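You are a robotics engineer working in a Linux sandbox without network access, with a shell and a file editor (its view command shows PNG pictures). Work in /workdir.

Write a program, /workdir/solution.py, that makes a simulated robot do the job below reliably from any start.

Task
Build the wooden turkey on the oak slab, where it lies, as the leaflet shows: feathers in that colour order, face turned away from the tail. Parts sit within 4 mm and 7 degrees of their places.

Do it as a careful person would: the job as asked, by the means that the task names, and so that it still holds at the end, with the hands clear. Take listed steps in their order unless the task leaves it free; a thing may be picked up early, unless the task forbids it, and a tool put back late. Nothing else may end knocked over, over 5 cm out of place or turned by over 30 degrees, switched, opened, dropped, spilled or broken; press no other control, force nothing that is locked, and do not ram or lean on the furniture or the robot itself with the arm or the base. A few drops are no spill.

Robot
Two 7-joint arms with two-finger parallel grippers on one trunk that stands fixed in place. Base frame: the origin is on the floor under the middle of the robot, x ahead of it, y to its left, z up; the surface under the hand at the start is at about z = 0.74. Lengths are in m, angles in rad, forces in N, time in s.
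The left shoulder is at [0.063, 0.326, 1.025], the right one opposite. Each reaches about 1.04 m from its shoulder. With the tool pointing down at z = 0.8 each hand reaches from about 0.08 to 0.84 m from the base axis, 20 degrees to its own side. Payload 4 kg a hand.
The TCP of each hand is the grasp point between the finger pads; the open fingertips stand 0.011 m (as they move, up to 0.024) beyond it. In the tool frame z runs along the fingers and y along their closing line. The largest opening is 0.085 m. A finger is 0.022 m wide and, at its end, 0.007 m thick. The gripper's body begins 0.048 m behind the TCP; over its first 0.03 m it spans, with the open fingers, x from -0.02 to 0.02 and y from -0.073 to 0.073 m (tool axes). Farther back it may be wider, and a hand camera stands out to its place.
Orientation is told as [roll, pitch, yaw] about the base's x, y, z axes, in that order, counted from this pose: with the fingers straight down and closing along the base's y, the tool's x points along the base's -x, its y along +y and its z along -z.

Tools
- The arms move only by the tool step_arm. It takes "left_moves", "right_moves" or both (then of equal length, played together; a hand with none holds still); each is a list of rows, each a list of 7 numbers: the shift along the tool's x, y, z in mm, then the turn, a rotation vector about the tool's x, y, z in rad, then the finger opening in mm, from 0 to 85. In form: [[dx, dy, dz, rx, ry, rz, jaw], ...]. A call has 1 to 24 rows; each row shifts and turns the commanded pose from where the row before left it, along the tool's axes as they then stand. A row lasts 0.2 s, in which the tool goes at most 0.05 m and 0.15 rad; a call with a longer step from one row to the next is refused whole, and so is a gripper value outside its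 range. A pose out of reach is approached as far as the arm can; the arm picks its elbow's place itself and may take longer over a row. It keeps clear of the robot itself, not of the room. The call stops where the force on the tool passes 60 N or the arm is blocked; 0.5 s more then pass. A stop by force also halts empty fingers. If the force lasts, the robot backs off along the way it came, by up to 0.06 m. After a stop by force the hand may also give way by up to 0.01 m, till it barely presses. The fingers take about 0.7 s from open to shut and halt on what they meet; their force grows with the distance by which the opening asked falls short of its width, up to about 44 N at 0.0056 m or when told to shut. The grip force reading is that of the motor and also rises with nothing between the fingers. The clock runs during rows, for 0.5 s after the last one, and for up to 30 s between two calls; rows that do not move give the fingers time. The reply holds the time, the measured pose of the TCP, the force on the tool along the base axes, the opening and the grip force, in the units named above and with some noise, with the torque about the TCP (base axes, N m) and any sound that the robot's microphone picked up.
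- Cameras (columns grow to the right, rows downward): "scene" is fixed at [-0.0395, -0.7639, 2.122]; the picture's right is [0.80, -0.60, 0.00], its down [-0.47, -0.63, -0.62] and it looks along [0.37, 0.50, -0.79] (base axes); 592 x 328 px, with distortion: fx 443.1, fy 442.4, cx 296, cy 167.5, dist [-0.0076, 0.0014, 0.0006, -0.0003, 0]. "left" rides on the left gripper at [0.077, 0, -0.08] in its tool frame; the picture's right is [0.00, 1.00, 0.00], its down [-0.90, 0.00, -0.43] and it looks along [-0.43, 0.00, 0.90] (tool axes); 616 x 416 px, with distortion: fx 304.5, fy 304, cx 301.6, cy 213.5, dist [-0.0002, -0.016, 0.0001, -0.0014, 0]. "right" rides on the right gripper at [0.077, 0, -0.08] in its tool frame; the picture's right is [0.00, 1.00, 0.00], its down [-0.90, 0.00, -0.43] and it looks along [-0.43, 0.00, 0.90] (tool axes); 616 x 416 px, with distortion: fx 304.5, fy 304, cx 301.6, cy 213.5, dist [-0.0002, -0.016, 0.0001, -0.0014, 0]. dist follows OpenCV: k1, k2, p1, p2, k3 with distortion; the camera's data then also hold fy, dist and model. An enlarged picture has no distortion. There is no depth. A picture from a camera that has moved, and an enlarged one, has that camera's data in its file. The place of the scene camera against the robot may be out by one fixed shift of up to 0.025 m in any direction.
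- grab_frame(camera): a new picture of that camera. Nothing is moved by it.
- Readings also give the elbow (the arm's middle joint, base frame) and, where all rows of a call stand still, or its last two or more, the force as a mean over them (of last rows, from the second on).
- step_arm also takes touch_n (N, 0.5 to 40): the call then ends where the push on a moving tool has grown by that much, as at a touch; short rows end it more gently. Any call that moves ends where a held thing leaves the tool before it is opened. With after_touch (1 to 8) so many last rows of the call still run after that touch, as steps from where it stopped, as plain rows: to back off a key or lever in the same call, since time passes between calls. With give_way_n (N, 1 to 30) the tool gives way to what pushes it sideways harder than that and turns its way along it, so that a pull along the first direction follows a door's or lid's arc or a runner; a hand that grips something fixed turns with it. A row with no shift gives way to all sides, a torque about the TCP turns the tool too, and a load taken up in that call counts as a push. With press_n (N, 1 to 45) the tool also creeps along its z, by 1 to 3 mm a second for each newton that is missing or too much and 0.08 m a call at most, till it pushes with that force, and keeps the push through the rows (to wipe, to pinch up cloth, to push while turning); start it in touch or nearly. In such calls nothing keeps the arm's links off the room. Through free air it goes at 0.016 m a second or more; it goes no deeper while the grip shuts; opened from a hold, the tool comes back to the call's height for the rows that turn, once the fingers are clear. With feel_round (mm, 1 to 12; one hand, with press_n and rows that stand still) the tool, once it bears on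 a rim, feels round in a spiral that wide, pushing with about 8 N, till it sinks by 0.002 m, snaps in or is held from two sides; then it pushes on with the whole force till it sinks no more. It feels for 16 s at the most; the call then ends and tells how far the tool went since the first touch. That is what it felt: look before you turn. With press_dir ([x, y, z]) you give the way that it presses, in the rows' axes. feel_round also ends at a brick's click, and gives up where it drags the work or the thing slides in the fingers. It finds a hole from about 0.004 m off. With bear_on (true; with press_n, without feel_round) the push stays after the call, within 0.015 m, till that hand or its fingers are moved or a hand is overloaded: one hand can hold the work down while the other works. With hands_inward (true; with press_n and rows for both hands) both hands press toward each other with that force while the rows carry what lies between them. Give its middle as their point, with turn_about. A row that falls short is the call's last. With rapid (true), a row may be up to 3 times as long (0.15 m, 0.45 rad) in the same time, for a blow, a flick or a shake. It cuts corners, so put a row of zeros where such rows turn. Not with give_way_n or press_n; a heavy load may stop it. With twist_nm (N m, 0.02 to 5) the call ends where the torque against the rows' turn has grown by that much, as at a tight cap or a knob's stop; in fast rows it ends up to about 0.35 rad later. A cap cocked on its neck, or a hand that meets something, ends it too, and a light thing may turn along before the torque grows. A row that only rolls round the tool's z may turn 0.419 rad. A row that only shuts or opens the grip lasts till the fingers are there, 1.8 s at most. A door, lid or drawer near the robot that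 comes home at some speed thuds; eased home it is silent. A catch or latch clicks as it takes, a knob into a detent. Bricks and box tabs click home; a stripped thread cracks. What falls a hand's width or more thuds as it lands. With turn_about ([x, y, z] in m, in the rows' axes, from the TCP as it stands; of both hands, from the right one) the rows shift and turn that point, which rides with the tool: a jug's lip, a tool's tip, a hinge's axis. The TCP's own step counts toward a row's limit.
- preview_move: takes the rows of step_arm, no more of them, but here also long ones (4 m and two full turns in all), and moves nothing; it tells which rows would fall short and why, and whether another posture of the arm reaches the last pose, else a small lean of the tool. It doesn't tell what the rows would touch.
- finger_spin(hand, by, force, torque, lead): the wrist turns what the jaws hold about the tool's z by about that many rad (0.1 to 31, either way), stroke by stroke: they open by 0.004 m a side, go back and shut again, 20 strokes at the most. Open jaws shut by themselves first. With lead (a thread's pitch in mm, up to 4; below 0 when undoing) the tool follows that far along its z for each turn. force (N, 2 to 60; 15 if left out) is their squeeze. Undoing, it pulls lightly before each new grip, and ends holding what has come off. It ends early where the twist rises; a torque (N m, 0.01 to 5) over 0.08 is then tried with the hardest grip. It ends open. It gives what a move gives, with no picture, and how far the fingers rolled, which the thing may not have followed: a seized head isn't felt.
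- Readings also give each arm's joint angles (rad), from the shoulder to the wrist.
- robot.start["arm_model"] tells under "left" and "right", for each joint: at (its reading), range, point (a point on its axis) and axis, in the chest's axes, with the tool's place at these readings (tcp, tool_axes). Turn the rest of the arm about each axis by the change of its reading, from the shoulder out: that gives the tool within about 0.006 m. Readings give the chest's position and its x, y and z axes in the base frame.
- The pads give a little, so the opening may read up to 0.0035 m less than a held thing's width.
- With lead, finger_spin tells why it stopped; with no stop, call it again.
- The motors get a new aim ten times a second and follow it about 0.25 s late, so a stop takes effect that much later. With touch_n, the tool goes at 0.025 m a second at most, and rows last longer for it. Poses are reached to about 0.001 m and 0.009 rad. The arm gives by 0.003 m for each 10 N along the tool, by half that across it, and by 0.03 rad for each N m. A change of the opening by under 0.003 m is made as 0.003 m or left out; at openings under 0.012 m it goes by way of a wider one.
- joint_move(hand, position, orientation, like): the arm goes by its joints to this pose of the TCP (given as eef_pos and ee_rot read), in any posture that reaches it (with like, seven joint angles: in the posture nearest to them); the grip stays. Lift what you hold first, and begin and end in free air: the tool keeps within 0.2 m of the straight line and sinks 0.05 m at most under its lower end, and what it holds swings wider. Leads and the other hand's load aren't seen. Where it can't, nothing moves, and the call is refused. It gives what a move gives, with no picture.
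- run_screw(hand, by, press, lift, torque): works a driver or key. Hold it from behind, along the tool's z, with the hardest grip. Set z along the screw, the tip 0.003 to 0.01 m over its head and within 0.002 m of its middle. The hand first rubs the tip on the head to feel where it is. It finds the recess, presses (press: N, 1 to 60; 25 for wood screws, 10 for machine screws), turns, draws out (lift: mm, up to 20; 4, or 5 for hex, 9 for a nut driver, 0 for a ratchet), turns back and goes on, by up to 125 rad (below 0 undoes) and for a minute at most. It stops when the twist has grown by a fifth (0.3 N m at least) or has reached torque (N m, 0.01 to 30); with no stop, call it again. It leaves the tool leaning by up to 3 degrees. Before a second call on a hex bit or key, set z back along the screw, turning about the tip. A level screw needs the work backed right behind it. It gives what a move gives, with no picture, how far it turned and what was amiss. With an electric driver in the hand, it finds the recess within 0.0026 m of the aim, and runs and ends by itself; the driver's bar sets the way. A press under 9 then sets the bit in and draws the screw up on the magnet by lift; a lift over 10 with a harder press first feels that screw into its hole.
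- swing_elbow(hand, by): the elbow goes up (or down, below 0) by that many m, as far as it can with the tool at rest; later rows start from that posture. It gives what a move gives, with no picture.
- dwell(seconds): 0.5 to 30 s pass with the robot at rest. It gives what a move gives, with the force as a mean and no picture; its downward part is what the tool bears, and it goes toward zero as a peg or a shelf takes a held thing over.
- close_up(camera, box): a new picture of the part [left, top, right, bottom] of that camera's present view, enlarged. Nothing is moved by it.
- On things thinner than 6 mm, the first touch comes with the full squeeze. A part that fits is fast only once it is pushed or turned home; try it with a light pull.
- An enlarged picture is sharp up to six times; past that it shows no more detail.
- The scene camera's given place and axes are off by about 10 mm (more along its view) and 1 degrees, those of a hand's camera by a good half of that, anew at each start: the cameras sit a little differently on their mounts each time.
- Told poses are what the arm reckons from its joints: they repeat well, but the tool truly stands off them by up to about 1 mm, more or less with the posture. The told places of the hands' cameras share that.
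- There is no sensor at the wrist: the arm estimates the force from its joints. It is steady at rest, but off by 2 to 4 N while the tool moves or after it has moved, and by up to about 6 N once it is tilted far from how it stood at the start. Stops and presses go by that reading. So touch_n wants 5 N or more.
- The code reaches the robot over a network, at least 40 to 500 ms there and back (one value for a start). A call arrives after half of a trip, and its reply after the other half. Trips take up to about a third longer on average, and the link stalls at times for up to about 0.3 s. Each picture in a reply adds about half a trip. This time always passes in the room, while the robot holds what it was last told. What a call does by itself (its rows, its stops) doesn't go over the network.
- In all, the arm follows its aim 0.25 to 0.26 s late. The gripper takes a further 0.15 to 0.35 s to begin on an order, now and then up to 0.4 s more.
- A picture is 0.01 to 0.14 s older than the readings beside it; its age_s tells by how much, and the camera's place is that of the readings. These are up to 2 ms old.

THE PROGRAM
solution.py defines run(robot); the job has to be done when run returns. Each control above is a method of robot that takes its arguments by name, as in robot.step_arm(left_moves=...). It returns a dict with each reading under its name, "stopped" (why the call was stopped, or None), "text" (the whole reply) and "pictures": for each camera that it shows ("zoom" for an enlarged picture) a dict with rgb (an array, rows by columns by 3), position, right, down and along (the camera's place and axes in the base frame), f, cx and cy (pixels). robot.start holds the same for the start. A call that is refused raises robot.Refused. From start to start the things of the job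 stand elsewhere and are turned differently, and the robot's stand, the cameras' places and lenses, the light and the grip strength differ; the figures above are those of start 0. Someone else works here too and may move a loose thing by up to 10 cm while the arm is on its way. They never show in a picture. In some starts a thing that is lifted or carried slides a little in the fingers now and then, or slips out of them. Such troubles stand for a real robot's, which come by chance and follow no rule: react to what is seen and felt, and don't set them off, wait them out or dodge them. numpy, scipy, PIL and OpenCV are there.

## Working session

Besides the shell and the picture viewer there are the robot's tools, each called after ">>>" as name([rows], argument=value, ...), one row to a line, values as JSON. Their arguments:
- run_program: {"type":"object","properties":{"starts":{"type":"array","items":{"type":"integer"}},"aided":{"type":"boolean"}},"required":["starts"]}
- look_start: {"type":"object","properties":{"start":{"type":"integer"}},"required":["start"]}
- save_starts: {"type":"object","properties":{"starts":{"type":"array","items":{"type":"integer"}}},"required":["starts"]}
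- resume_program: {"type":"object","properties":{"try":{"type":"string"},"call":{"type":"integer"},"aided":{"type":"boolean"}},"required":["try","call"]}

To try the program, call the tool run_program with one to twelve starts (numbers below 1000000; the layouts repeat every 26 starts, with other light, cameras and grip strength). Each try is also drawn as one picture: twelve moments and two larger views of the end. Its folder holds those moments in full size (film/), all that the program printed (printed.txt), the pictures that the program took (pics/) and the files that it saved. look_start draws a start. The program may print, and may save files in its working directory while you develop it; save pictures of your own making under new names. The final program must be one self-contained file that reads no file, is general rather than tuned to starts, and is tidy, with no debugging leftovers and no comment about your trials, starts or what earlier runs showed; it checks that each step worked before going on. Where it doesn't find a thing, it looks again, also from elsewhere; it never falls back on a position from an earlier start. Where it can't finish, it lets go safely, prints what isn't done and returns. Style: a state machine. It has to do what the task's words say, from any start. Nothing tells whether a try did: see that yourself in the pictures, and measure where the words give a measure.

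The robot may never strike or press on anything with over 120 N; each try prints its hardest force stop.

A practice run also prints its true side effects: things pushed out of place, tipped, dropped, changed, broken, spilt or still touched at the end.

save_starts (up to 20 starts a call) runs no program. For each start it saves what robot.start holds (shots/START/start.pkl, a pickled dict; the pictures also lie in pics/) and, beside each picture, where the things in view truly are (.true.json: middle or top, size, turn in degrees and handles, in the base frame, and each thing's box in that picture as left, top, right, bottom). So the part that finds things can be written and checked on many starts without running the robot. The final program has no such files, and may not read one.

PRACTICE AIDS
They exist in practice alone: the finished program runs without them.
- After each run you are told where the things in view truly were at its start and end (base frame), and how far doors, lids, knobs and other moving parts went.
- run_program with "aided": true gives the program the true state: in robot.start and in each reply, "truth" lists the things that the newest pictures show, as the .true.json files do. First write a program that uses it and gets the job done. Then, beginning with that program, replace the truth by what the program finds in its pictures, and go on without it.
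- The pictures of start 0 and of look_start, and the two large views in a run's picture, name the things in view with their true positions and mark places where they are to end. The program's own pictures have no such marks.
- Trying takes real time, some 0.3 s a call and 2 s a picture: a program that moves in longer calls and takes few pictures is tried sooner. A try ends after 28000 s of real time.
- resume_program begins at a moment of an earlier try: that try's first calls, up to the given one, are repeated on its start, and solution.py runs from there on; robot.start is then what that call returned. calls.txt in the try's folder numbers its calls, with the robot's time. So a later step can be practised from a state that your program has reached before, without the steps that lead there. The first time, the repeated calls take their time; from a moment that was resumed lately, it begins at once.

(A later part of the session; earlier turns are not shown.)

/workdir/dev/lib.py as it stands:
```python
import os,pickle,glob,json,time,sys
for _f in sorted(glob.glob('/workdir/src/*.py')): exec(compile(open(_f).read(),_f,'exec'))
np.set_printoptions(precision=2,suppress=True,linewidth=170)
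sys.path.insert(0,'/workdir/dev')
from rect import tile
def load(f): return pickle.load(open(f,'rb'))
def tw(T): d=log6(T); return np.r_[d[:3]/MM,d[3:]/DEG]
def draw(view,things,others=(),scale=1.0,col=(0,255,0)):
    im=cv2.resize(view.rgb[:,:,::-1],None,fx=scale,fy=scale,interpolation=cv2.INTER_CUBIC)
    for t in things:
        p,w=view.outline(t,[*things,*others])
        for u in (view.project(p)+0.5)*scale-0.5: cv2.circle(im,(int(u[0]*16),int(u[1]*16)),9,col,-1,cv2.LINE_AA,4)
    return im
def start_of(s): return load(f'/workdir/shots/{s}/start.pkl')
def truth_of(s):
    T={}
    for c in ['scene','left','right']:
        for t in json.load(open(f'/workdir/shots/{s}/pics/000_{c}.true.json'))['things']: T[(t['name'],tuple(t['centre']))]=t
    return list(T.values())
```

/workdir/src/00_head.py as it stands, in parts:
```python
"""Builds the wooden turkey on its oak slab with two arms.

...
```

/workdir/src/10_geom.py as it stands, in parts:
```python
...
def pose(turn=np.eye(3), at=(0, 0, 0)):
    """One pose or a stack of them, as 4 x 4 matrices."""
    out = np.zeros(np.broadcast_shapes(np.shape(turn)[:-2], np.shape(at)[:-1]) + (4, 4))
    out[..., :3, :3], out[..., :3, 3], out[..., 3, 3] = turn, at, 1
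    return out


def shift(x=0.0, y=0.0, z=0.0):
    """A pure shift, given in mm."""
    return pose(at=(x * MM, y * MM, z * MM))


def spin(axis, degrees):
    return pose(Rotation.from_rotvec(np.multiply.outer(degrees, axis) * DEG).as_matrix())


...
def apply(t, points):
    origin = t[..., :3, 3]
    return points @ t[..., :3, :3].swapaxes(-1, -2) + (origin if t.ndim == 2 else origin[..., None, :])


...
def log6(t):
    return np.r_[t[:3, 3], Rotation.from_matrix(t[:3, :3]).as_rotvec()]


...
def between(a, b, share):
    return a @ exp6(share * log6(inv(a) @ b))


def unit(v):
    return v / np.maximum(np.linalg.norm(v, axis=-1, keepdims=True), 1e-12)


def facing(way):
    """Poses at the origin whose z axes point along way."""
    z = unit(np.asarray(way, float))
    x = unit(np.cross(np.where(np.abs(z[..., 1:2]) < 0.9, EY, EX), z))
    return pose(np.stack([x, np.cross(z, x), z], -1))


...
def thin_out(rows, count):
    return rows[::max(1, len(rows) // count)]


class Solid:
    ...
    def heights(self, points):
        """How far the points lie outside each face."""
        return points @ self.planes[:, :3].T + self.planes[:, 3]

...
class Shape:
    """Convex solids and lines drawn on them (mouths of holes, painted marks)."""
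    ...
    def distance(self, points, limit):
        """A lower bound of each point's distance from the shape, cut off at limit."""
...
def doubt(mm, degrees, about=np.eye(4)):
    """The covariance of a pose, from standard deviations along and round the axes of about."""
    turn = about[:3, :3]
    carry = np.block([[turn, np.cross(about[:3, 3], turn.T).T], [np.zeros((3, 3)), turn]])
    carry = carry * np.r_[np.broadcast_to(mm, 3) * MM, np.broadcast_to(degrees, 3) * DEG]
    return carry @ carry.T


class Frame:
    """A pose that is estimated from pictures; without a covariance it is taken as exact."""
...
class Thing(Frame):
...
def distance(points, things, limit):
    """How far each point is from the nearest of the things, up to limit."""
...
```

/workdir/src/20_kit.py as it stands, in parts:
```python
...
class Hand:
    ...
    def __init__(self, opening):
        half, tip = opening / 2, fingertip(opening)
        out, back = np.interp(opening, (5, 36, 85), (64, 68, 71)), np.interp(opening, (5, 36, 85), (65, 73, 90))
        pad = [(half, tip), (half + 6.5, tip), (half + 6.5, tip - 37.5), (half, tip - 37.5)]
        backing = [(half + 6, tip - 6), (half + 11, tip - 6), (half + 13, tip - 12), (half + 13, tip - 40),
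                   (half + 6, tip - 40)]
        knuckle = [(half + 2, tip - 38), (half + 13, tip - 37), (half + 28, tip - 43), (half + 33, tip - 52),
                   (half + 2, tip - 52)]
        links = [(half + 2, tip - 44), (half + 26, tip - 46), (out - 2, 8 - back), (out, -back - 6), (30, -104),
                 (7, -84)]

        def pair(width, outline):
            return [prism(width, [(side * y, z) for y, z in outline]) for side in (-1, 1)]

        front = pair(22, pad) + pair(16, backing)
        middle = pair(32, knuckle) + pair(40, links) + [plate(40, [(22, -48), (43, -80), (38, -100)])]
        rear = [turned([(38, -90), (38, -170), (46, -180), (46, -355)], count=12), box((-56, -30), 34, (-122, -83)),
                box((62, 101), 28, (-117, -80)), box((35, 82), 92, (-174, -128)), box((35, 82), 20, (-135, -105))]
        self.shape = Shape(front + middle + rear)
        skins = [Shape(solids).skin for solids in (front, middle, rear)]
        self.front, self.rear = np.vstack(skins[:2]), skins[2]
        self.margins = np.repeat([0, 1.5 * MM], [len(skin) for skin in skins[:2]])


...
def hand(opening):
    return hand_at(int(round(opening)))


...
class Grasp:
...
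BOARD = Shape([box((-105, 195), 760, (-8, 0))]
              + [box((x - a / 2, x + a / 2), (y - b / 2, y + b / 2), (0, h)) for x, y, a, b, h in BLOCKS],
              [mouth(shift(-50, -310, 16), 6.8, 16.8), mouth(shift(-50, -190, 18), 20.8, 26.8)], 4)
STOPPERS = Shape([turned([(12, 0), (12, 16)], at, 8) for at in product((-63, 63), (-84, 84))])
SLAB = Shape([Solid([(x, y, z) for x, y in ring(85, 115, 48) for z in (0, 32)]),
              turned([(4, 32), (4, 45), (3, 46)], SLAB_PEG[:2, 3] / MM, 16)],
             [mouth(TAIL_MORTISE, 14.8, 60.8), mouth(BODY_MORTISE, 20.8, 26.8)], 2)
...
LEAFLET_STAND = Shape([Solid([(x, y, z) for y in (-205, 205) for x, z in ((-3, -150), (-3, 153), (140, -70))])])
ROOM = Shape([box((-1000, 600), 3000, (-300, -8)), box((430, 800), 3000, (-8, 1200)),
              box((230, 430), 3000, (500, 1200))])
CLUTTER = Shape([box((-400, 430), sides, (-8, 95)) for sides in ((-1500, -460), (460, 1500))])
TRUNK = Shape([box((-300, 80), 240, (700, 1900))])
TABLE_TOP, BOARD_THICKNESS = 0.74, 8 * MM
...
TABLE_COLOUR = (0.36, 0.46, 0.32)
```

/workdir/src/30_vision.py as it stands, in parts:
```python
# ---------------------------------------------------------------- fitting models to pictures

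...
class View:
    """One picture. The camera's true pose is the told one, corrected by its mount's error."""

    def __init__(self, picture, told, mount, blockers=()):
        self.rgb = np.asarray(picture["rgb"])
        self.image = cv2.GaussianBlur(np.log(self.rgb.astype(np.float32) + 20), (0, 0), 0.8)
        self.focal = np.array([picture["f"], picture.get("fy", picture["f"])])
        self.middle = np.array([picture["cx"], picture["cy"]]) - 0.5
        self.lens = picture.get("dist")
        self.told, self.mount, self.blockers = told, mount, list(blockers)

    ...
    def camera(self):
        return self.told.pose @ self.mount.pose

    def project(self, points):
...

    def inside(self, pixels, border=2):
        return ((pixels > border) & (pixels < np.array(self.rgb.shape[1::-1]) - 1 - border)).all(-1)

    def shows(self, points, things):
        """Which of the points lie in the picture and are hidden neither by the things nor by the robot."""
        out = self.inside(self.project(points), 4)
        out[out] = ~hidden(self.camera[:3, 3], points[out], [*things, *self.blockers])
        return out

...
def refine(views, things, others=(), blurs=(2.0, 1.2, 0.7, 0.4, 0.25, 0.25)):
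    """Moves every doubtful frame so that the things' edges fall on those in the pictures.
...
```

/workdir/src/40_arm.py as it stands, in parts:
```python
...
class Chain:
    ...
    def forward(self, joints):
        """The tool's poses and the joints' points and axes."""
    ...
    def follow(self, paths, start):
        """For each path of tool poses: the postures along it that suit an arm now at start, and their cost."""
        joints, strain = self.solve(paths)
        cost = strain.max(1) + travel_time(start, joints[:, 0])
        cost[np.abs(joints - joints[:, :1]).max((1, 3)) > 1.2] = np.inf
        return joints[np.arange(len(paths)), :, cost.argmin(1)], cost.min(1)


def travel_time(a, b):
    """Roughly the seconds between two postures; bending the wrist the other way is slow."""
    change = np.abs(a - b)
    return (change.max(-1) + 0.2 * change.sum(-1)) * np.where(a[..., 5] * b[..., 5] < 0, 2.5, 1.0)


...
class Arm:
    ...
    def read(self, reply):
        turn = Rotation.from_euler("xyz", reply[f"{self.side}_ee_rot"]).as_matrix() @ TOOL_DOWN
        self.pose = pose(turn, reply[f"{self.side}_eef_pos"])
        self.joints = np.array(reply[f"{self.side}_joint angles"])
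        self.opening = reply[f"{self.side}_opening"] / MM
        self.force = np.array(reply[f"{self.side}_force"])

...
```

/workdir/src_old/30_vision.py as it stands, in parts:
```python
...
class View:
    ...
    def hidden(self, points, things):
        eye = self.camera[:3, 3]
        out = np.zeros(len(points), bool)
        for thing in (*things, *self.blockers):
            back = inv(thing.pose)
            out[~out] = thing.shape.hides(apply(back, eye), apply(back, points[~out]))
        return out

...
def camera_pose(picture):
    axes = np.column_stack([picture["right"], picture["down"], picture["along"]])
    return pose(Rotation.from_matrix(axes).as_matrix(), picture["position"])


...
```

View /workdir/v/a.png

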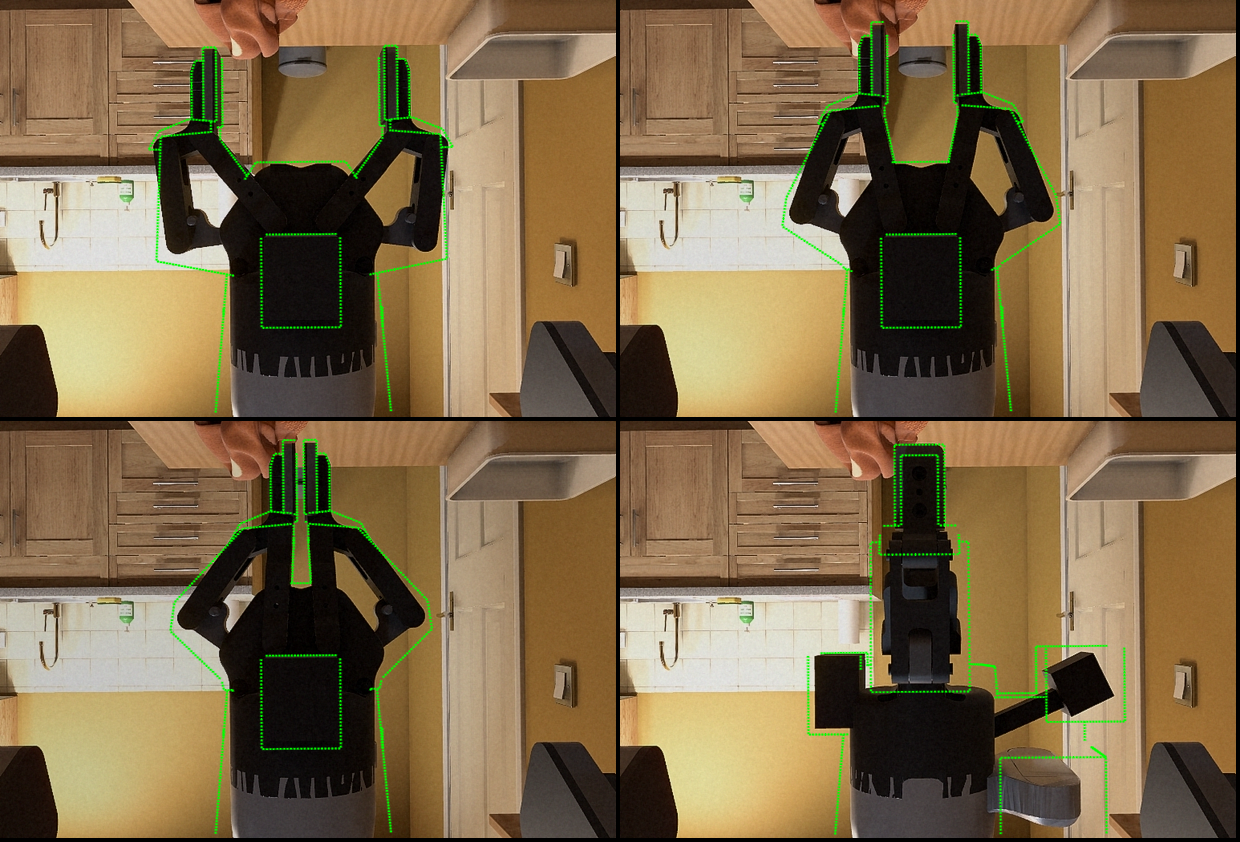

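```bash
cd /workdir && python3 - <<'E'
s=open('src/20_kit.py').read()
s=s.replace("        self.shape = Shape(front + middle + rear)\n","        self.jaws, self.shape = Shape(front + middle), Shape(front + middle + rear)\n")
open('src/20_kit.py','w').write(s)
E
cat > src/50_world.py <<'E'
# ---------------------------------------------------------------- the world and the planner

FAR = 20 * MM
STANDOFF = 55
APPROACH = 22
HAND_OVER_COST = 25
MEETING_PLACES = [(0.41, 0.0, 0.92), (0.44, 0.0, 0.99)]
MEETING_TURNS = pose(Rotation.random(900, random_state=1).as_matrix())


class Trouble(Exception):
    """A step could not be done as planned."""


class Part(Thing):
    """A part of the turkey. Its seat is its finished pose in the axes of its host."""

    def __init__(self, name, kind, colour, host, entry):
        super().__init__(kind.shape, np.eye(4))
        self.name, self.kind, self.colour, self.host = name, kind, colour, host
        self.seat = entry @ shift(z=-kind.travel)
        self.known = self.seated = False

    @property
    def goal(self):
        return self.host.pose @ self.seat


@dataclass
class Way:
    """One use of a grasp: the tool's poses on a short straight path, and the postures there."""
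    arm: Arm
    grasp: Grasp
    path: np.ndarray
    joints: np.ndarray
    opening: float
    cost: float


@dataclass
class Meeting:
    """A hand-over: the giver's way in and out, and the taker's."""
    give: Way
    take: Way


def tightness(room):
    """The cost of having so little room."""
    return np.where(room < 1 * MM, np.inf, 12 * np.maximum(1 - room / (8 * MM), 0) ** 2)


def backed(tools, *distances):
    """For each tool pose, the poses at the given distances (mm) behind it."""
    return tools[..., None, :, :] @ np.array([shift(z=-d) for d in distances])


def hand_room(tools, opening, things, bulky=()):
    """How near a hand comes to the things; the bulky ones count only for its rear."""
    model = hand(opening)
    front = distance(apply(tools, model.front), things, FAR + 2 * MM) - model.margins
    rear = distance(apply(tools, model.rear), [*things, *bulky], FAR + 6 * MM) - 6 * MM
    return np.minimum(np.minimum(front.min(-1), rear.min(-1)), FAR)


def hands_fit(giver, taker, opening):
    """The least room between two hands while one takes a part over; the grasps are in its axes."""
    coming = hand_room(backed(taker.tool, 0, 20), opening, [Thing(hand(giver.width).shape, giver.tool)]).min()
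    if coming < 4 * MM:
        return coming
    going = hand_room(backed(giver.tool, 0, 20), giver.width + 14, [Thing(hand(taker.width).shape, taker.tool)])
    return min(coming, going.min())


def lift_of(part):
    """The shift that takes a part clear: along its length if it stands, else straight up."""
    axis = part.pose[:3, 2]
    return pose(at=(axis if axis[2] > 0.96 or part.seated else EZ) * (part.kind.travel + 25) * MM)


class World:
    """Where everything is thought to be, and how the arms can move among it."""

    def __init__(self, start):
        self.left, self.right = self.arms = Arm(start, "left"), Arm(start, "right")
        self.left.other, self.right.other = self.right, self.left
        self.board = self.slab = self.leaflet = None
        self.parts = []

    def things(self, *without):
        if self.board is None:
            return [Thing(TRUNK, np.eye(4)), Thing(ROOM, pose(at=(0.6, 0, TABLE_TOP + 0.2)))]
        fixed = [Thing(TRUNK, np.eye(4)), Thing(ROOM, self.board.pose), Thing(STOPPERS, self.board.pose),
                 Thing(LEAFLET_STAND, self.leaflet.pose), self.board, self.slab]
        return [t for t in fixed + [p for p in self.parts if p.known] if t not in without]

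    def clutter(self):
        return [] if self.board is None else [Thing(CLUTTER, self.board.pose)]

    def room(self, arm, joints, things, tools=None, opening=None):
        """How near an arm and its load come to the things at each of the postures."""
        reckoned, points, _ = arm.chain.forward(joints)
        tools = reckoned if tools is None else tools
        share = np.linspace(0, 1, 7)[:, None]
        links = np.hstack([points[:, [i]] * (1 - share) + points[:, [i + 2]] * share for i in (1, 3)])
        out = np.minimum(hand_room(tools, opening or arm.opening, things, self.clutter()),
                         distance(links, things, 0.1).min(1) - LINK_RADIUS - 15 * MM)
        if arm.load:
            out = np.minimum(out, distance(apply(tools @ arm.hold, arm.load.shape.skin), things, FAR).min(1))
        return out

    def obstacles(self, arm):
        return self.things(arm.load) + arm.other.things()

    def route(self, arm, goal, tool):
        """Postures that lead to the goal posture by straight joint moves, or None."""
        things, chain = self.obstacles(arm), arm.chain
        ends, end_tools = np.array([arm.joints, goal]), np.array([arm.pose, tool])
        reckoned = chain.forward(ends)[0]
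        end_room = self.room(arm, ends, things)
        if end_room[1] < min(end_room[0], 0):
            return None
        vias = []
        for end, where in zip(ends, end_tools):
            tools = np.array([shift(-pull, 0, rise) @ where @ shift(z=-back)
                              for pull, rise, back in product((0, 90), (0, 60, 140, 220), (0, 70))][1:])
            joints, cost = chain.follow(tools[:, None], end)
            vias.append([end, *joints[np.isfinite(cost), 0]])
        known = {}

        def free(a, b):
            key = a.tobytes() + b.tobytes()
            if key not in known:
                joints = np.linspace(a, b, int(np.abs(b - a).max() / 0.035) + 2)
                away = np.linalg.norm(chain.forward(joints)[0][:, None, :3, 3] - reckoned[:, :3, 3], axis=2)
                need = np.minimum((end_room + 0.25 * away).min(1), 18 * MM) - 1.5 * MM
                known[key] = all((self.room(arm, joints[i::4], things) >= need[i::4]).all()
                                 for i in range(min(4, len(joints))))
            return known[key]

        routes = [[ends[0], a, b, ends[1]] for a, b in product(*vias)]
        for stops in sorted(routes, key=lambda r: sum(travel_time(a, b) + 0.2 * (a != b).any()
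                                                      for a, b in zip(r, r[1:]))):
            legs = [(a, b) for a, b in zip(stops, stops[1:]) if (a != b).any()]
            if all(free(a, b) for a, b in legs[::2] + legs[1::2]):
                return [b for _, b in legs]
        return None

    def viewpoints(self, arm, groups, prefer, ranges=(0.25, 0.34), lowest=20, keep_clear=()):
        """Tool poses and postures, best first, from which an arm's camera sees each group of points.

        prefer gives a further cost from the tool poses, the lines of sight and the shares seen.
        """
        target = np.mean([points.mean(0) for points in groups], 0)
        sights = np.array([(spin(EZ, heading) @ spin(EY, dip))[:3, 0] for dip in range(lowest, 86, 13)
                           for heading in np.arange(0, 360, 18 / np.cos(dip * DEG))])
        eyes = np.vstack([target - reach * sights for reach in ranges])
        rolls = spin(EZ, np.arange(0, 360, 40)) @ spin(EX, -8) @ inv(arm.lens @ arm.mount.pose)
        tools = ((pose(at=eyes) @ facing(target - eyes))[:, None] @ rolls).reshape(-1, 4, 4)
        joints, cost = arm.chain.follow(tools[:, None], arm.joints)
        eye = np.repeat(np.arange(len(eyes)), len(rolls))
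        seen = apply(inv(arm.camera), target)
        if abs(seen[0]) < 0.6 * seen[2] and -0.45 * seen[2] < seen[1] < 0.1 * seen[2] < 0.1 * (max(ranges) + 0.1):
            eyes, eye = np.vstack([eyes, arm.camera[:3, 3]]), np.r_[eye, len(eyes)]
            tools, joints, cost = np.r_[tools, [arm.pose]], np.r_[joints, [[arm.joints]]], np.r_[cost, -2.5]
        keep = np.isfinite(cost)
        if not keep.any():
            return
        tools, joints, cost = tools[keep], joints[keep, 0], cost[keep]
        used, eye = np.unique(eye[keep], return_inverse=True)
        things = self.obstacles(arm)
        share = np.min([1 - hidden(eyes[used, None], thin_out(points, 40), things).mean(1) for points in groups], 0)
        share = (share / max(share.max(), 0.25))[eye]
        cost = cost + prefer(tools, unit(target - eyes[used])[eye], share)
        order = [i for i in np.argsort(cost) if share[i] > 0.2]
        for first in range(0, len(order), 12):
            batch = order[first:first + 12]
            for i, room in zip(batch, self.room(arm, joints[batch], [*things, *keep_clear], tools[batch])):
                if room >= 18 * MM:
                    yield tools[i], joints[i], cost[i]

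    def ways(self, arm, part, where, grasps, outward, gaps, placing):
        """The ways, best first, in which an arm can take a part from a pose or put it there.

        A path runs from the standoff behind the grasp, by the grasp, to where the part is clear.
        """
        things, ways = self.things(part), []
        options = [(grasp, where @ turn @ grasp.tool) for grasp in grasps for turn in part.kind.turns]
        options = [(grasp, tool) for grasp, tool in options if tool[2, 2] < 0.2]
        if not options:
            return ways
        paths = np.array([[tool @ shift(z=-STANDOFF), tool, outward @ tool] for _, tool in options])
        joints, cost = arm.chain.follow(paths[:, ::-1] if placing else paths, arm.joints)
        joints = joints[:, ::-1] if placing else joints
        widths = np.array([grasp.width for grasp, _ in options])
        for width in set(widths[np.isfinite(cost)]):
            rows = np.nonzero(np.isfinite(cost) & (widths == width))[0]
            shut = hand_room(paths[rows, 1], width, things, self.clutter())
            rows, shut = rows[shut > 1 * MM], shut[shut > 1 * MM]
            if not len(rows):
                continue
            carried = np.stack([between(np.eye(4), outward, share) @ paths[rows, 1] for share in (0.3, 0.6, 1)], 1)
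            shut = np.minimum(shut, hand_room(carried, width, things, self.clutter()).min(1))
            sweep = backed(paths[rows, 1], 0, 18, 36, STANDOFF)
            rooms = [np.minimum(shut, hand_room(sweep, width + extra, things, self.clutter()).min(1)) for extra in gaps]
            extra_cost = np.array([tightness(room) + 1.5 * i for i, room in enumerate(rooms)])
            ways += [Way(arm, options[row][0], paths[row], joints[row], width + gaps[best], cost[row] + added)
                     for row, best, added in zip(rows, extra_cost.argmin(0), extra_cost.min(0)) if np.isfinite(added)]
        return sorted(ways, key=lambda way: way.cost)

    def picks(self, arm, part):
        return self.ways(arm, part, part.pose, part.kind.grasps, lift_of(part), (24, 12), False)

    def placings(self, arm, part, grasps):
        outward = pose(at=part.goal[:3, 2] * (part.kind.travel + APPROACH) * MM)
        return self.ways(arm, part, part.goal, grasps, outward, (14,), True)

    def meeting(self, part, giver, grasp, start, taken, opening, then):
        """The best place for a hand-over, or None; then is the posture that the taker has to go on to."""
        taker, things = giver.other, self.things(part)
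        middle = pose(at=-(grasp.tool[:3, 3] + taken.tool[:3, 3]) / 2)
        places = np.concatenate([pose(at=at) @ MEETING_TURNS @ middle for at in MEETING_PLACES])
        gives, takes = backed(places @ grasp.tool, 0, STANDOFF), backed(places @ taken.tool, STANDOFF, 0)
        give_joints, give_cost = giver.chain.follow(gives, start)
        take_joints, take_cost = taker.chain.follow(takes, taker.joints)
        cost = give_cost + take_cost + (0 if then is None else travel_time(take_joints[:, 1], then))
        for i in np.argsort(cost)[:min(80, np.isfinite(cost).sum())]:
            links = giver.things(give_joints[i, 0], gives[i, 0], grasp.width)[1:]
            if min(hand_room(gives[i], grasp.width, things, self.clutter()).min(),
                   self.room(taker, take_joints[i], things + links, takes[i], opening).min()) > 15 * MM:
                return Meeting(Way(giver, grasp, gives[i], give_joints[i], grasp.width + 14, give_cost[i]),
                               Way(taker, taken, takes[i], take_joints[i], opening, take_cost[i]))
        return None

    def plan(self, part, holds):
        """The cheapest way on from one of the holds: (hold, placing) or (hold, meeting)."""
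        kind, options, ends = part.kind, [], {}
        for arm in self.arms:
            grasps = {id(g): g for g in [h.grasp for h in holds if h.arm is arm] + kind.grasps}
            for way in self.placings(arm, part, list(grasps.values())):
                way.cost += way.grasp.cost - travel_time(arm.joints, way.joints[2])
                ends.setdefault((arm, id(way.grasp)), []).append(way)
        for hold in holds:
            for way in ends.get((hold.arm, id(hold.grasp)), ()):
                options.append((hold.cost + way.cost + travel_time(hold.joints[-1], way.joints[2]), hold, way, None))
        direct = min(options, key=lambda option: option[0], default=None)
        for hold, grasp in product(holds[:14], kind.grasps):
            end = min(ends.get((hold.arm.other, id(grasp)), ()), key=lambda way: way.cost, default=None)
            for turn in kind.turns[::max(1, len(kind.turns) // 8)]:
                taken = Grasp(turn @ grasp.tool, grasp.width, grasp.cost)
                alike = hold.grasp.tool[:3, 2] @ taken.tool[:3, 2]
                if alike < 0.3:
                    cost = hold.cost + HAND_OVER_COST + 2 * alike + (end.cost if end else 60 + grasp.cost)
                    options.append((cost, hold, end, taken))
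        best = None
        for cost, hold, end, taken in sorted(options, key=lambda option: option[0])[:2500]:
            if best and cost >= best[0]:
                break
            if taken is None:
                return hold, end
            opening = taken.width + 20
            room = hands_fit(hold.grasp, taken, opening)
            cost += tightness(room - 3 * MM)
            if cost < (best[0] if best else np.inf):
                meeting = self.meeting(part, hold.arm, hold.grasp, hold.joints[-1], taken, opening,
                                       end and end.joints[2])
                best = (cost, hold, meeting) if meeting else best
        if not (best or direct):
            raise Trouble(f"no way to bring the {part.name} to its place")
        return (best or direct)[1:3]


E
cat > src/60_rig.py <<'E'
# ---------------------------------------------------------------- driving the robot


def floats(values):
    return [float(v) for v in values]


class Rig:
    """Moves the arms and takes pictures, and keeps the world's record of the arms up to date."""

    def __init__(self, robot, world):
        self.robot, self.world = robot, world
        self.told = {}

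    def note(self, reply, mover):
        self.told.pop(mover, None)
        for arm in self.world.arms:
            arm.read(reply)
            if arm.load:
                arm.load.pose = arm.pose @ arm.hold

    def rows(self, arm, poses, **options):
        """Plays one row for each pose. Returns why the arm stopped short, or None."""
        for first in range(0, len(poses), 24):
            rows = []
            for target in poses[first:first + 24]:
                step = log6(inv(arm.aim) @ target)
                rows.append(floats([*step[:3] / MM, *step[3:], arm.jaw]))
                arm.aim = target
            reply = self.robot.step_arm(**{f"{arm.side}_moves": rows}, **options)
            self.note(reply, arm)
            stopped = reply["stopped"] or ("out of reach" if "short by" in reply["text"] else None)
            if stopped:
                arm.aim = arm.pose
                return stopped
        return None

    def glide(self, arm, poses, speed=1.0, **options):
        """Moves the tool through the poses, at a share of the greatest speed."""
        path = [arm.aim, *poses]
        marks = np.cumsum([0] + [max(np.divide(gap(a, b), (0.045, 0.135))) / speed + 1e-9
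                                 for a, b in zip(path, path[1:])])
        strides = np.ones(int(marks[-1]) + 2)
        strides[[0, -1]] = 0.5
        places = np.interp(np.cumsum(strides) / strides.sum() * marks[-1], marks, np.arange(len(path)))
        legs = np.minimum(places.astype(int), len(path) - 2)
        return self.rows(arm, [between(path[i], path[i + 1], place - i) for i, place in zip(legs, places)], **options)

    def move(self, arm, poses, speed=1.0):
        """A glide that has to go through."""
        stopped = self.glide(arm, poses, speed)
        if stopped:
            raise Trouble(f"the {arm.side} arm stopped: {stopped}")
        if gap(arm.aim, arm.pose)[0] > 2.2 * MM:
            arm.aim = arm.pose

    def grip(self, arm, opening):
        arm.jaw = float(np.clip(opening, 0, 85))
        self.rows(arm, [arm.aim])

    def swing(self, arm, joints, tool, splits=2):
        """Goes to a posture by the joints, in halves if the robot will not do it at once."""
        try:
            reply = self.robot.joint_move(hand=arm.side, position=floats(tool[:3, 3]), like=floats(joints),
                                          orientation=floats(Rotation.from_matrix(tool[:3, :3] @ TOOL_DOWN)
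                                                             .as_euler("xyz")))
        except self.robot.Refused as refusal:
            if not splits:
                raise Trouble(f"the {arm.side} arm refused a move: {refusal}") from refusal
            middle = (arm.joints + joints) / 2
            self.swing(arm, middle, arm.chain.forward(middle[None])[0][0], splits - 1)
            return self.swing(arm, joints, tool, splits - 1)
        self.note(reply, arm)
        arm.aim = arm.pose if reply["stopped"] else tool
        if reply["stopped"]:
            raise Trouble(f"the {arm.side} arm stopped: {reply['stopped']}")

    def go_along(self, arm, stops, tool):
        """Follows a route with rows where these keep the planned postures, else by the joints."""
        joints = np.vstack([np.linspace(a, b, int(np.abs(b - a).max() / 0.1) + 2)[1:]
                            for a, b in zip([arm.joints, *stops], stops)])
        bends = np.r_[arm.joints[5], joints[:, 5]]
        if abs(arm.joints[2]) < 0.7 and arm.joints[1] > -0.3 and (bends.min() > 0.3 or bends.max() < -0.3):
            tools = arm.chain.forward(np.vstack([arm.joints, joints]))[0]
            slips = [(true - reckoned)[:3, 3] for true, reckoned in ((arm.aim, tools[0]), (tool, tools[-1]))]
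            tools[:, :3, 3] += np.linspace(*slips, len(tools))
            stopped = self.glide(arm, [*tools[1:-1], tool])
            if stopped and stopped != "out of reach":
                raise Trouble(f"the {arm.side} arm stopped: {stopped}")
            return
        for stop in stops[:-1]:
            self.swing(arm, stop, arm.chain.forward(stop[None])[0][0])
        self.swing(arm, stops[-1], tool)

    def travel(self, arm, joints, tool):
        """Goes to a pose in the given posture, round whatever is in the way."""
        if gap(arm.pose, tool)[0] < 0.5 * MM and np.abs(arm.joints - joints).max() < 0.01:
            return
        stops = self.world.route(arm, joints, tool)
        if stops is None:
            self.park(arm.other)
            stops = self.world.route(arm, joints, tool)
        if stops is None:
            raise Trouble(f"no free way for the {arm.side} arm")
        self.go_along(arm, stops, tool)
        spare = np.minimum(arm.joints - arm.chain.limits[:, 0], arm.chain.limits[:, 1] - arm.joints)
        if gap(arm.pose, tool)[0] > 5 * MM or np.abs(arm.joints - joints).max() > 0.6 or spare.min() < 0.08:
            stops = self.world.route(arm, joints, tool) or [joints]
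            for stop in stops[:-1]:
                self.swing(arm, stop, arm.chain.forward(stop[None])[0][0])
            self.swing(arm, joints, tool)

    def park(self, arm):
        """Takes an arm out of the way, to its own side."""
        side = np.sign(arm.chain.shoulder[1])
        tools = np.array([pose(TOOL_DOWN, (0.4, side * y, 1.03)) @ spin(EZ, roll)
                          for y in (0.42, 0.55) for roll in range(0, 360, 30)])
        joints, cost = arm.chain.follow(tools[:, None], arm.joints)
        for i in np.argsort(cost)[:4]:
            stops = self.world.route(arm, joints[i, 0], tools[i])
            if stops is not None:
                return self.go_along(arm, stops, tools[i]) if stops else None
        raise Trouble(f"the {arm.side} arm cannot get out of the way")

    def make_room(self, way):
        """Parks the other arm if it stands in the way."""
        arm = way.arm
        if self.world.room(arm, way.joints, arm.other.things(), way.path, way.opening).min() < 15 * MM:
            self.park(arm.other)

    def view(self, arm, picture):
        told = self.told.setdefault(arm, Frame(camera_pose(picture), doubt(0.7, 0.08)))
        return View(picture, told, arm.mount, [Thing(hand(arm.opening).jaws, arm.pose), *arm.other.things()], arm.side)

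    def snap(self, arm):
        return self.view(arm, self.robot.grab_frame(camera=arm.side)["pictures"][arm.side])

    def zoom(self, arm, target, radius):
        """An enlarged picture of the ball round a point."""
        lens, size = arm.picture, np.array(arm.picture["rgb"].shape[1::-1])
        seen = apply(inv(arm.camera), target)
        half = size / size[1] * np.clip(radius * lens["f"] / np.linalg.norm(seen), size[1] / 12, size[1] / 2)
        middle = np.clip(seen[:2] / max(seen[2], 0.01) * lens["f"] + (lens["cx"], lens["cy"]), half, size - half)
        window = [int(v) for v in np.r_[middle - half, middle + half]]
        return self.view(arm, self.robot.close_up(camera=arm.side, box=window)["pictures"]["zoom"])

    def take_viewpoint(self, arm, groups, prefer, **options):
        """Brings an arm's camera to the best viewpoint that it can get to; False if there is none."""
        for _, (tool, joints, _) in zip(range(5), self.world.viewpoints(arm, groups, prefer, **options)):
            if self.world.route(arm, joints, tool) is not None:
                self.travel(arm, joints, tool)
                return True
        return False


E
python3 - <<'E'
s=open('/workdir/src/30_vision.py').read()
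s=s.replace("def __init__(self, picture, told, mount, blockers=()):","def __init__(self, picture, told, mount, blockers=(), source=None):")
s=s.replace("self.told, self.mount, self.blockers = told, mount, list(blockers)","self.told, self.mount, self.blockers, self.source = told, mount, list(blockers), source")
s=s.replace('''    def inside(self''','''    def rays(self, pixels):
        """The directions in which the pixels look."""
        return unit(np.c_[(pixels - self.middle) / self.focal, np.ones(len(pixels))]) @ self.camera[:3, :3].T

    @cached_property
    def colours(self):
        """For each pixel: log red/green, log green/blue and log brightness."""
        rgb = cv2.GaussianBlur(self.rgb.astype(np.float32), (0, 0), 1.0) + 8
        return np.log(np.dstack([rgb[..., 0] / rgb[..., 1], rgb[..., 1] / rgb[..., 2], rgb.mean(2)]))

    def colours_at(self, points):
        pixels = np.round(self.project(points)).astype(int)
        return self.colours[pixels[:, 1], pixels[:, 0]]

    def inside(self''')
open('/workdir/src/30_vision.py','w').write(s)
E
cat dev/col.py | head -20
cat > src/70_find.py <<'E'
# ---------------------------------------------------------------- finding things

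BOARD_CELL = 8 * MM


def likeness(colours, wanted, spread=(0.13, 0.15, 0.55)):
    return np.exp(-0.5 * (((colours - wanted) / spread) ** 2).sum(-1))


def find_board(views):
    """The board's rough pose from where the table looks blue, or None."""
    level = TABLE_TOP + BOARD_THICKNESS
    xs, ys = np.arange(-0.3, 1.5, BOARD_CELL), np.arange(-0.9, 0.9, BOARD_CELL)
    cells = np.stack(np.meshgrid(xs, ys, [level]), -1).reshape(-1, 3)
    near = (np.abs(cells[:, :2] - (0.6, 0)) < (0.35, 0.8)).all(1)
    votes = np.zeros(len(cells))
    for view in views:
        seen = np.nonzero(near)[0]
        seen = seen[view.shows(cells[seen], ())]
        if len(seen) > 300:
            colours = view.colours_at(cells[seen])
            warmth = colours[:, :2].sum(1)
            table = np.median(colours[warmth > np.percentile(warmth, 55)], axis=0)
            votes[seen] += likeness(colours, table - TABLE_COLOUR) - likeness(colours, table)
    votes = np.clip(votes, -1, 1).reshape(len(ys), len(xs)).astype(np.float32)
    reach = np.arange(-56, 57) * BOARD_CELL
    grid = np.stack(np.meshgrid(reach, reach, [-1 * MM]), -1).reshape(-1, 3)
    best = (0.0, None)
    for yaw in range(0, 360, 3):
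        points = apply(spin(EZ, -yaw), grid)
        off = BOARD.solids[0].heights(points).max(1)
        wood = distance(points + 5 * MM * EZ, [Thing(BOARD, np.eye(4)), Thing(SLAB, np.eye(4))], 2 * MM) < 0
        pattern = np.where((off < 0) & ~wood, 1.0, -1.0 * (off < 40 * MM)).reshape(len(reach), -1)
        score = cv2.filter2D(votes, -1, (pattern / np.abs(pattern).sum()).astype(np.float32))
        row, column = np.unravel_index(score.argmax(), score.shape)
        if score[row, column] > best[0]:
            best = (score[row, column], pose(at=(xs[column], ys[row], level)) @ spin(EZ, yaw))
    return best[1] if best[0] > 0.25 else None


E
cat > /tmp/t.py <<'E'
import sys; sys.path.insert(0,'/workdir/dev')
from lib import *
import re
src=open('/workdir/src/70_find.py').read().replace('return best[1] if best[0] > 0.25 else None','return best'); exec(src)
for s in range(26):
    d=start_of(s); w=World(d); rig=Rig(None,w)
    V=[rig.view(a,a.picture) for a in w.arms]+[View(d['pictures']['scene'],Frame(camera_pose(d['pictures']['scene']),doubt(15,1)),Frame(np.eye(4)),w.left.things()+w.right.things())]
    t=time.time(); sc,P=find_board(V); b=[t for t in truth_of(s) if t['name']=='oak slab'][0]['centre']
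    S=pose(at=[b[0],b[1],0.748])
    B=Thing(BOARD,P,doubt((15,15,1),(0.1,0.1,3))); refine(V[:2],[B],[Thing(SLAB,P)],(12,9,6,4,3))
    print(s,round(float(sc),2),tw(inv(S)@P)[[0,1,5]],tw(inv(S)@B.pose)[[0,1,2,5]],[tw(a.mount.pose)[:3] for a in w.arms],round(time.time()-t,1))
E
python3 /tmp/t.py
```

```text
from core import *
import json,collections
R=collections.defaultdict(list)
def feat(c): c=np.asarray(c,float)+8; return np.stack([np.log(c[...,0]/c[...,1]),np.log(c[...,1]/c[...,2]),np.log(c.sum(-1)/3)],-1)
for s in range(26):
    d=load(f'../shots/{s}/start.pkl')
    for c in ('left','right'):
        p=d['pictures'][c]; T=json.load(open(f'../shots/{s}/pics/000_{c}.true.json'))['things']; im=p['rgb']; F=feat(cv2.blur(im,(3,3)))
        blue=(F[...,0]+F[...,1]<-0.2)&(im.sum(2)>150)
        if blue.sum()<3000: continue
        ref=np.median(F[blue],0); R['blue'].append(ref)
        tab=F[:100].reshape(-1,3)-ref; tab=tab[tab[:,2]>-0.5]; R['table10'].append(np.percentile(tab,10,0)); R['table50'].append(np.median(tab,0)); R['table90'].append(np.percentile(tab,90,0))
        for t in T:
            if 'box' not in t or t['name'] in('turkey board',): continue
            l,u,r,b=t['box']; 
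            if l<0 or r>615 or b>415 or b-u<18 or r-l<18: continue
            cx,cy=(l+r)//2,(u+b)//2; h=max(3,min(r-l,b-u)//5); f=np.median(F[cy-h:cy+h+1,cx-h:cx+h+1].reshape(-1,3),0)-ref
            if f[0]+f[1]>0.3 or 'hat' in t['name'] or 'green' in t['name']: R[t['name']].append(f)
for k,v in R.items():
    v=np.array(v); print(k.ljust(16),len(v),'med',np.median(v,0),'lo',np.percentile(v,8,0),'hi',np.percentile(v,92,0))
0 0.61 [-10.   3.   0.] [-5.98 -1.23 -0.03 -0.3 ] [array([-4.42,  2.26, -7.65]), array([ 5.03, -2.23,  6.79])] 1.8
1 0.68 [ 6. -1.  0.] [2.19 2.08 0.04 0.36] [array([ 0.46, -0.56,  2.85]), array([-0.82,  0.54, -1.83])] 1.7
2 0.68 [ 12. -17.   0.] [-3.25 -0.62  0.28 -0.19] [array([-0.19, -3.21,  9.95]), array([-1.82,  1.73, -2.88])] 1.2
3 0.67 [ 6. -3.  0.] [ 2.56  3.73 -0.13  0.47] [array([-4.09,  2.02, 10.31]), array([  3.3 ,  -0.27, -13.17])] 1.3
4 0.56 [ 6. -1.  0.] [ 2.71  2.16 -0.15  0.22] [array([-1.24,  1.01, -1.24]), array([ 0.89,  0.97, -2.06])] 1.8
5 0.62 [ 6. -5.  0.] [-0.2  -5.79  0.13  0.34] [array([-4.87,  2.64, -0.42]), array([ 5.03, -3.36,  3.62])] 1.6
6 0.72 [-4. -9.  0.] [ 1.5  -5.42 -0.42 -0.43] [array([-0.75,  3.56, -2.83]), array([ 0.35,  0.47, -7.01])] 1.2
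7 0.71 [ 6. -3.  0.] [ 1.21 -3.25 -0.23  0.42] [array([-16.6 ,  -1.7 ,   7.93]), array([ 15.96,   4.83, -13.72])] 1.2
8 0.68 [-2.  5.  0.] [-3.13 -2.99  0.18  0.34] [array([-0.22, -0.11,  2.25]), array([ 1.11, -1.67,  1.8 ])] 1.4
9 0.74 [ 6. -5.  0.] [2.87 7.29 0.37 0.33] [array([-11.76,   0.87,   7.93]), array([ 9.97, -4.34,  0.22])] 1.5
10 0.56 [ 6. 11.  0.] [-3.3   1.83  0.39  0.28] [array([ 1.44, -3.85, 11.16]), array([-0.44,  0.7 , -1.96])] 1.4
11 0.68 [ 6. 11.  0.] [-4.83  2.34  0.2   0.01] [array([ 0.42, -2.75,  7.7 ]), array([ 0.54,  1.76, -2.72])] 1.2
12 0.7 [-10.  -5.   0.] [-3.37 -2.62 -0.28  0.25] [array([-2.28,  3.7 ,  9.17]), array([  1.98,  -1.35, -15.78])] 1.2
13 0.75 [-2. -5.  0.] [-3.49 -3.69 -0.02 -0.3 ] [array([-0.13,  1.17, -5.76]), array([-0.02, -0.79,  5.33])] 1.3
14 0.74 [6. 5. 0.] [-1.15 -2.23 -0.52  0.4 ] [array([ 3.5 ,  7.58, -6.03]), array([-2.79, -1.4 , -5.48])] 1.3
15 0.67 [ 6. -5.  0.] [-0.07  0.5  -0.4   0.02] [array([ 2.47,  0.45, -3.71]), array([-3.09,  4.45, -5.02])] 1.2
16 0.71 [-10.   3.   0.] [-2.19  1.61 -0.38  0.59] [array([-0.84,  1.13,  0.68]), array([ 0.88,  2.27, -9.62])] 1.2
17 0.53 [-2.  3.  0.] [-5.62 10.22  0.03  0.48] [array([-6.64, -0.36,  4.63]), array([ 5.61,  0.58, -4.02])] 1.2
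18 0.58 [6. 1. 0.] [ 6.76 -4.27 -0.65 -0.05] [array([ -2.67,   6.12, -13.29]), array([ 3.08,  0.9 , -1.43])] 1.2
19 0.55 [-2.  3.  0.] [-3.42  1.65  0.37 -0.01] [array([ 4.12, -0.19, -1.23]), array([-4.01, -3.55,  9.56])] 1.3
20 0.63 [ 6. -3.  0.] [-2.89  0.31 -0.23  0.1 ] [array([ 1.17,  2.58, -3.23]), array([-1.57,  0.7 , -1.49])] 1.3
21 0.7 [-2. -5.  0.] [ 0.42  0.31 -0.1   0.16] [array([ 0.05,  0.55, -0.15]), array([-0.58,  0.32, -2.29])] 1.3
22 0.67 [-2. -5.  0.] [ 6.36  0.11 -0.11  0.07] [array([-2.05, -2.13,  0.44]), array([ 1.48,  2.51, -3.28])] 1.2
23 0.54 [ 6. -9.  0.] [ -3.15 -11.68   0.4   -0.38] [array([-7.18, -3.89, -4.52]), array([ 7.96,  0.7 , 13.64])] 1.3
24 0.68 [-2. -7.  0.] [-5.47  0.7   0.22  0.4 ] [array([ 0.59,  1.55, -2.69]), array([-1.43, -3.55,  7.83])] 1.4
25 0.62 [ 6. -7.  0.] [-0.97  0.28  0.29  0.49] [array([-1.22, -2.32,  4.15]), array([ 0.42, -0.1 ,  2.84])] 1.5
```

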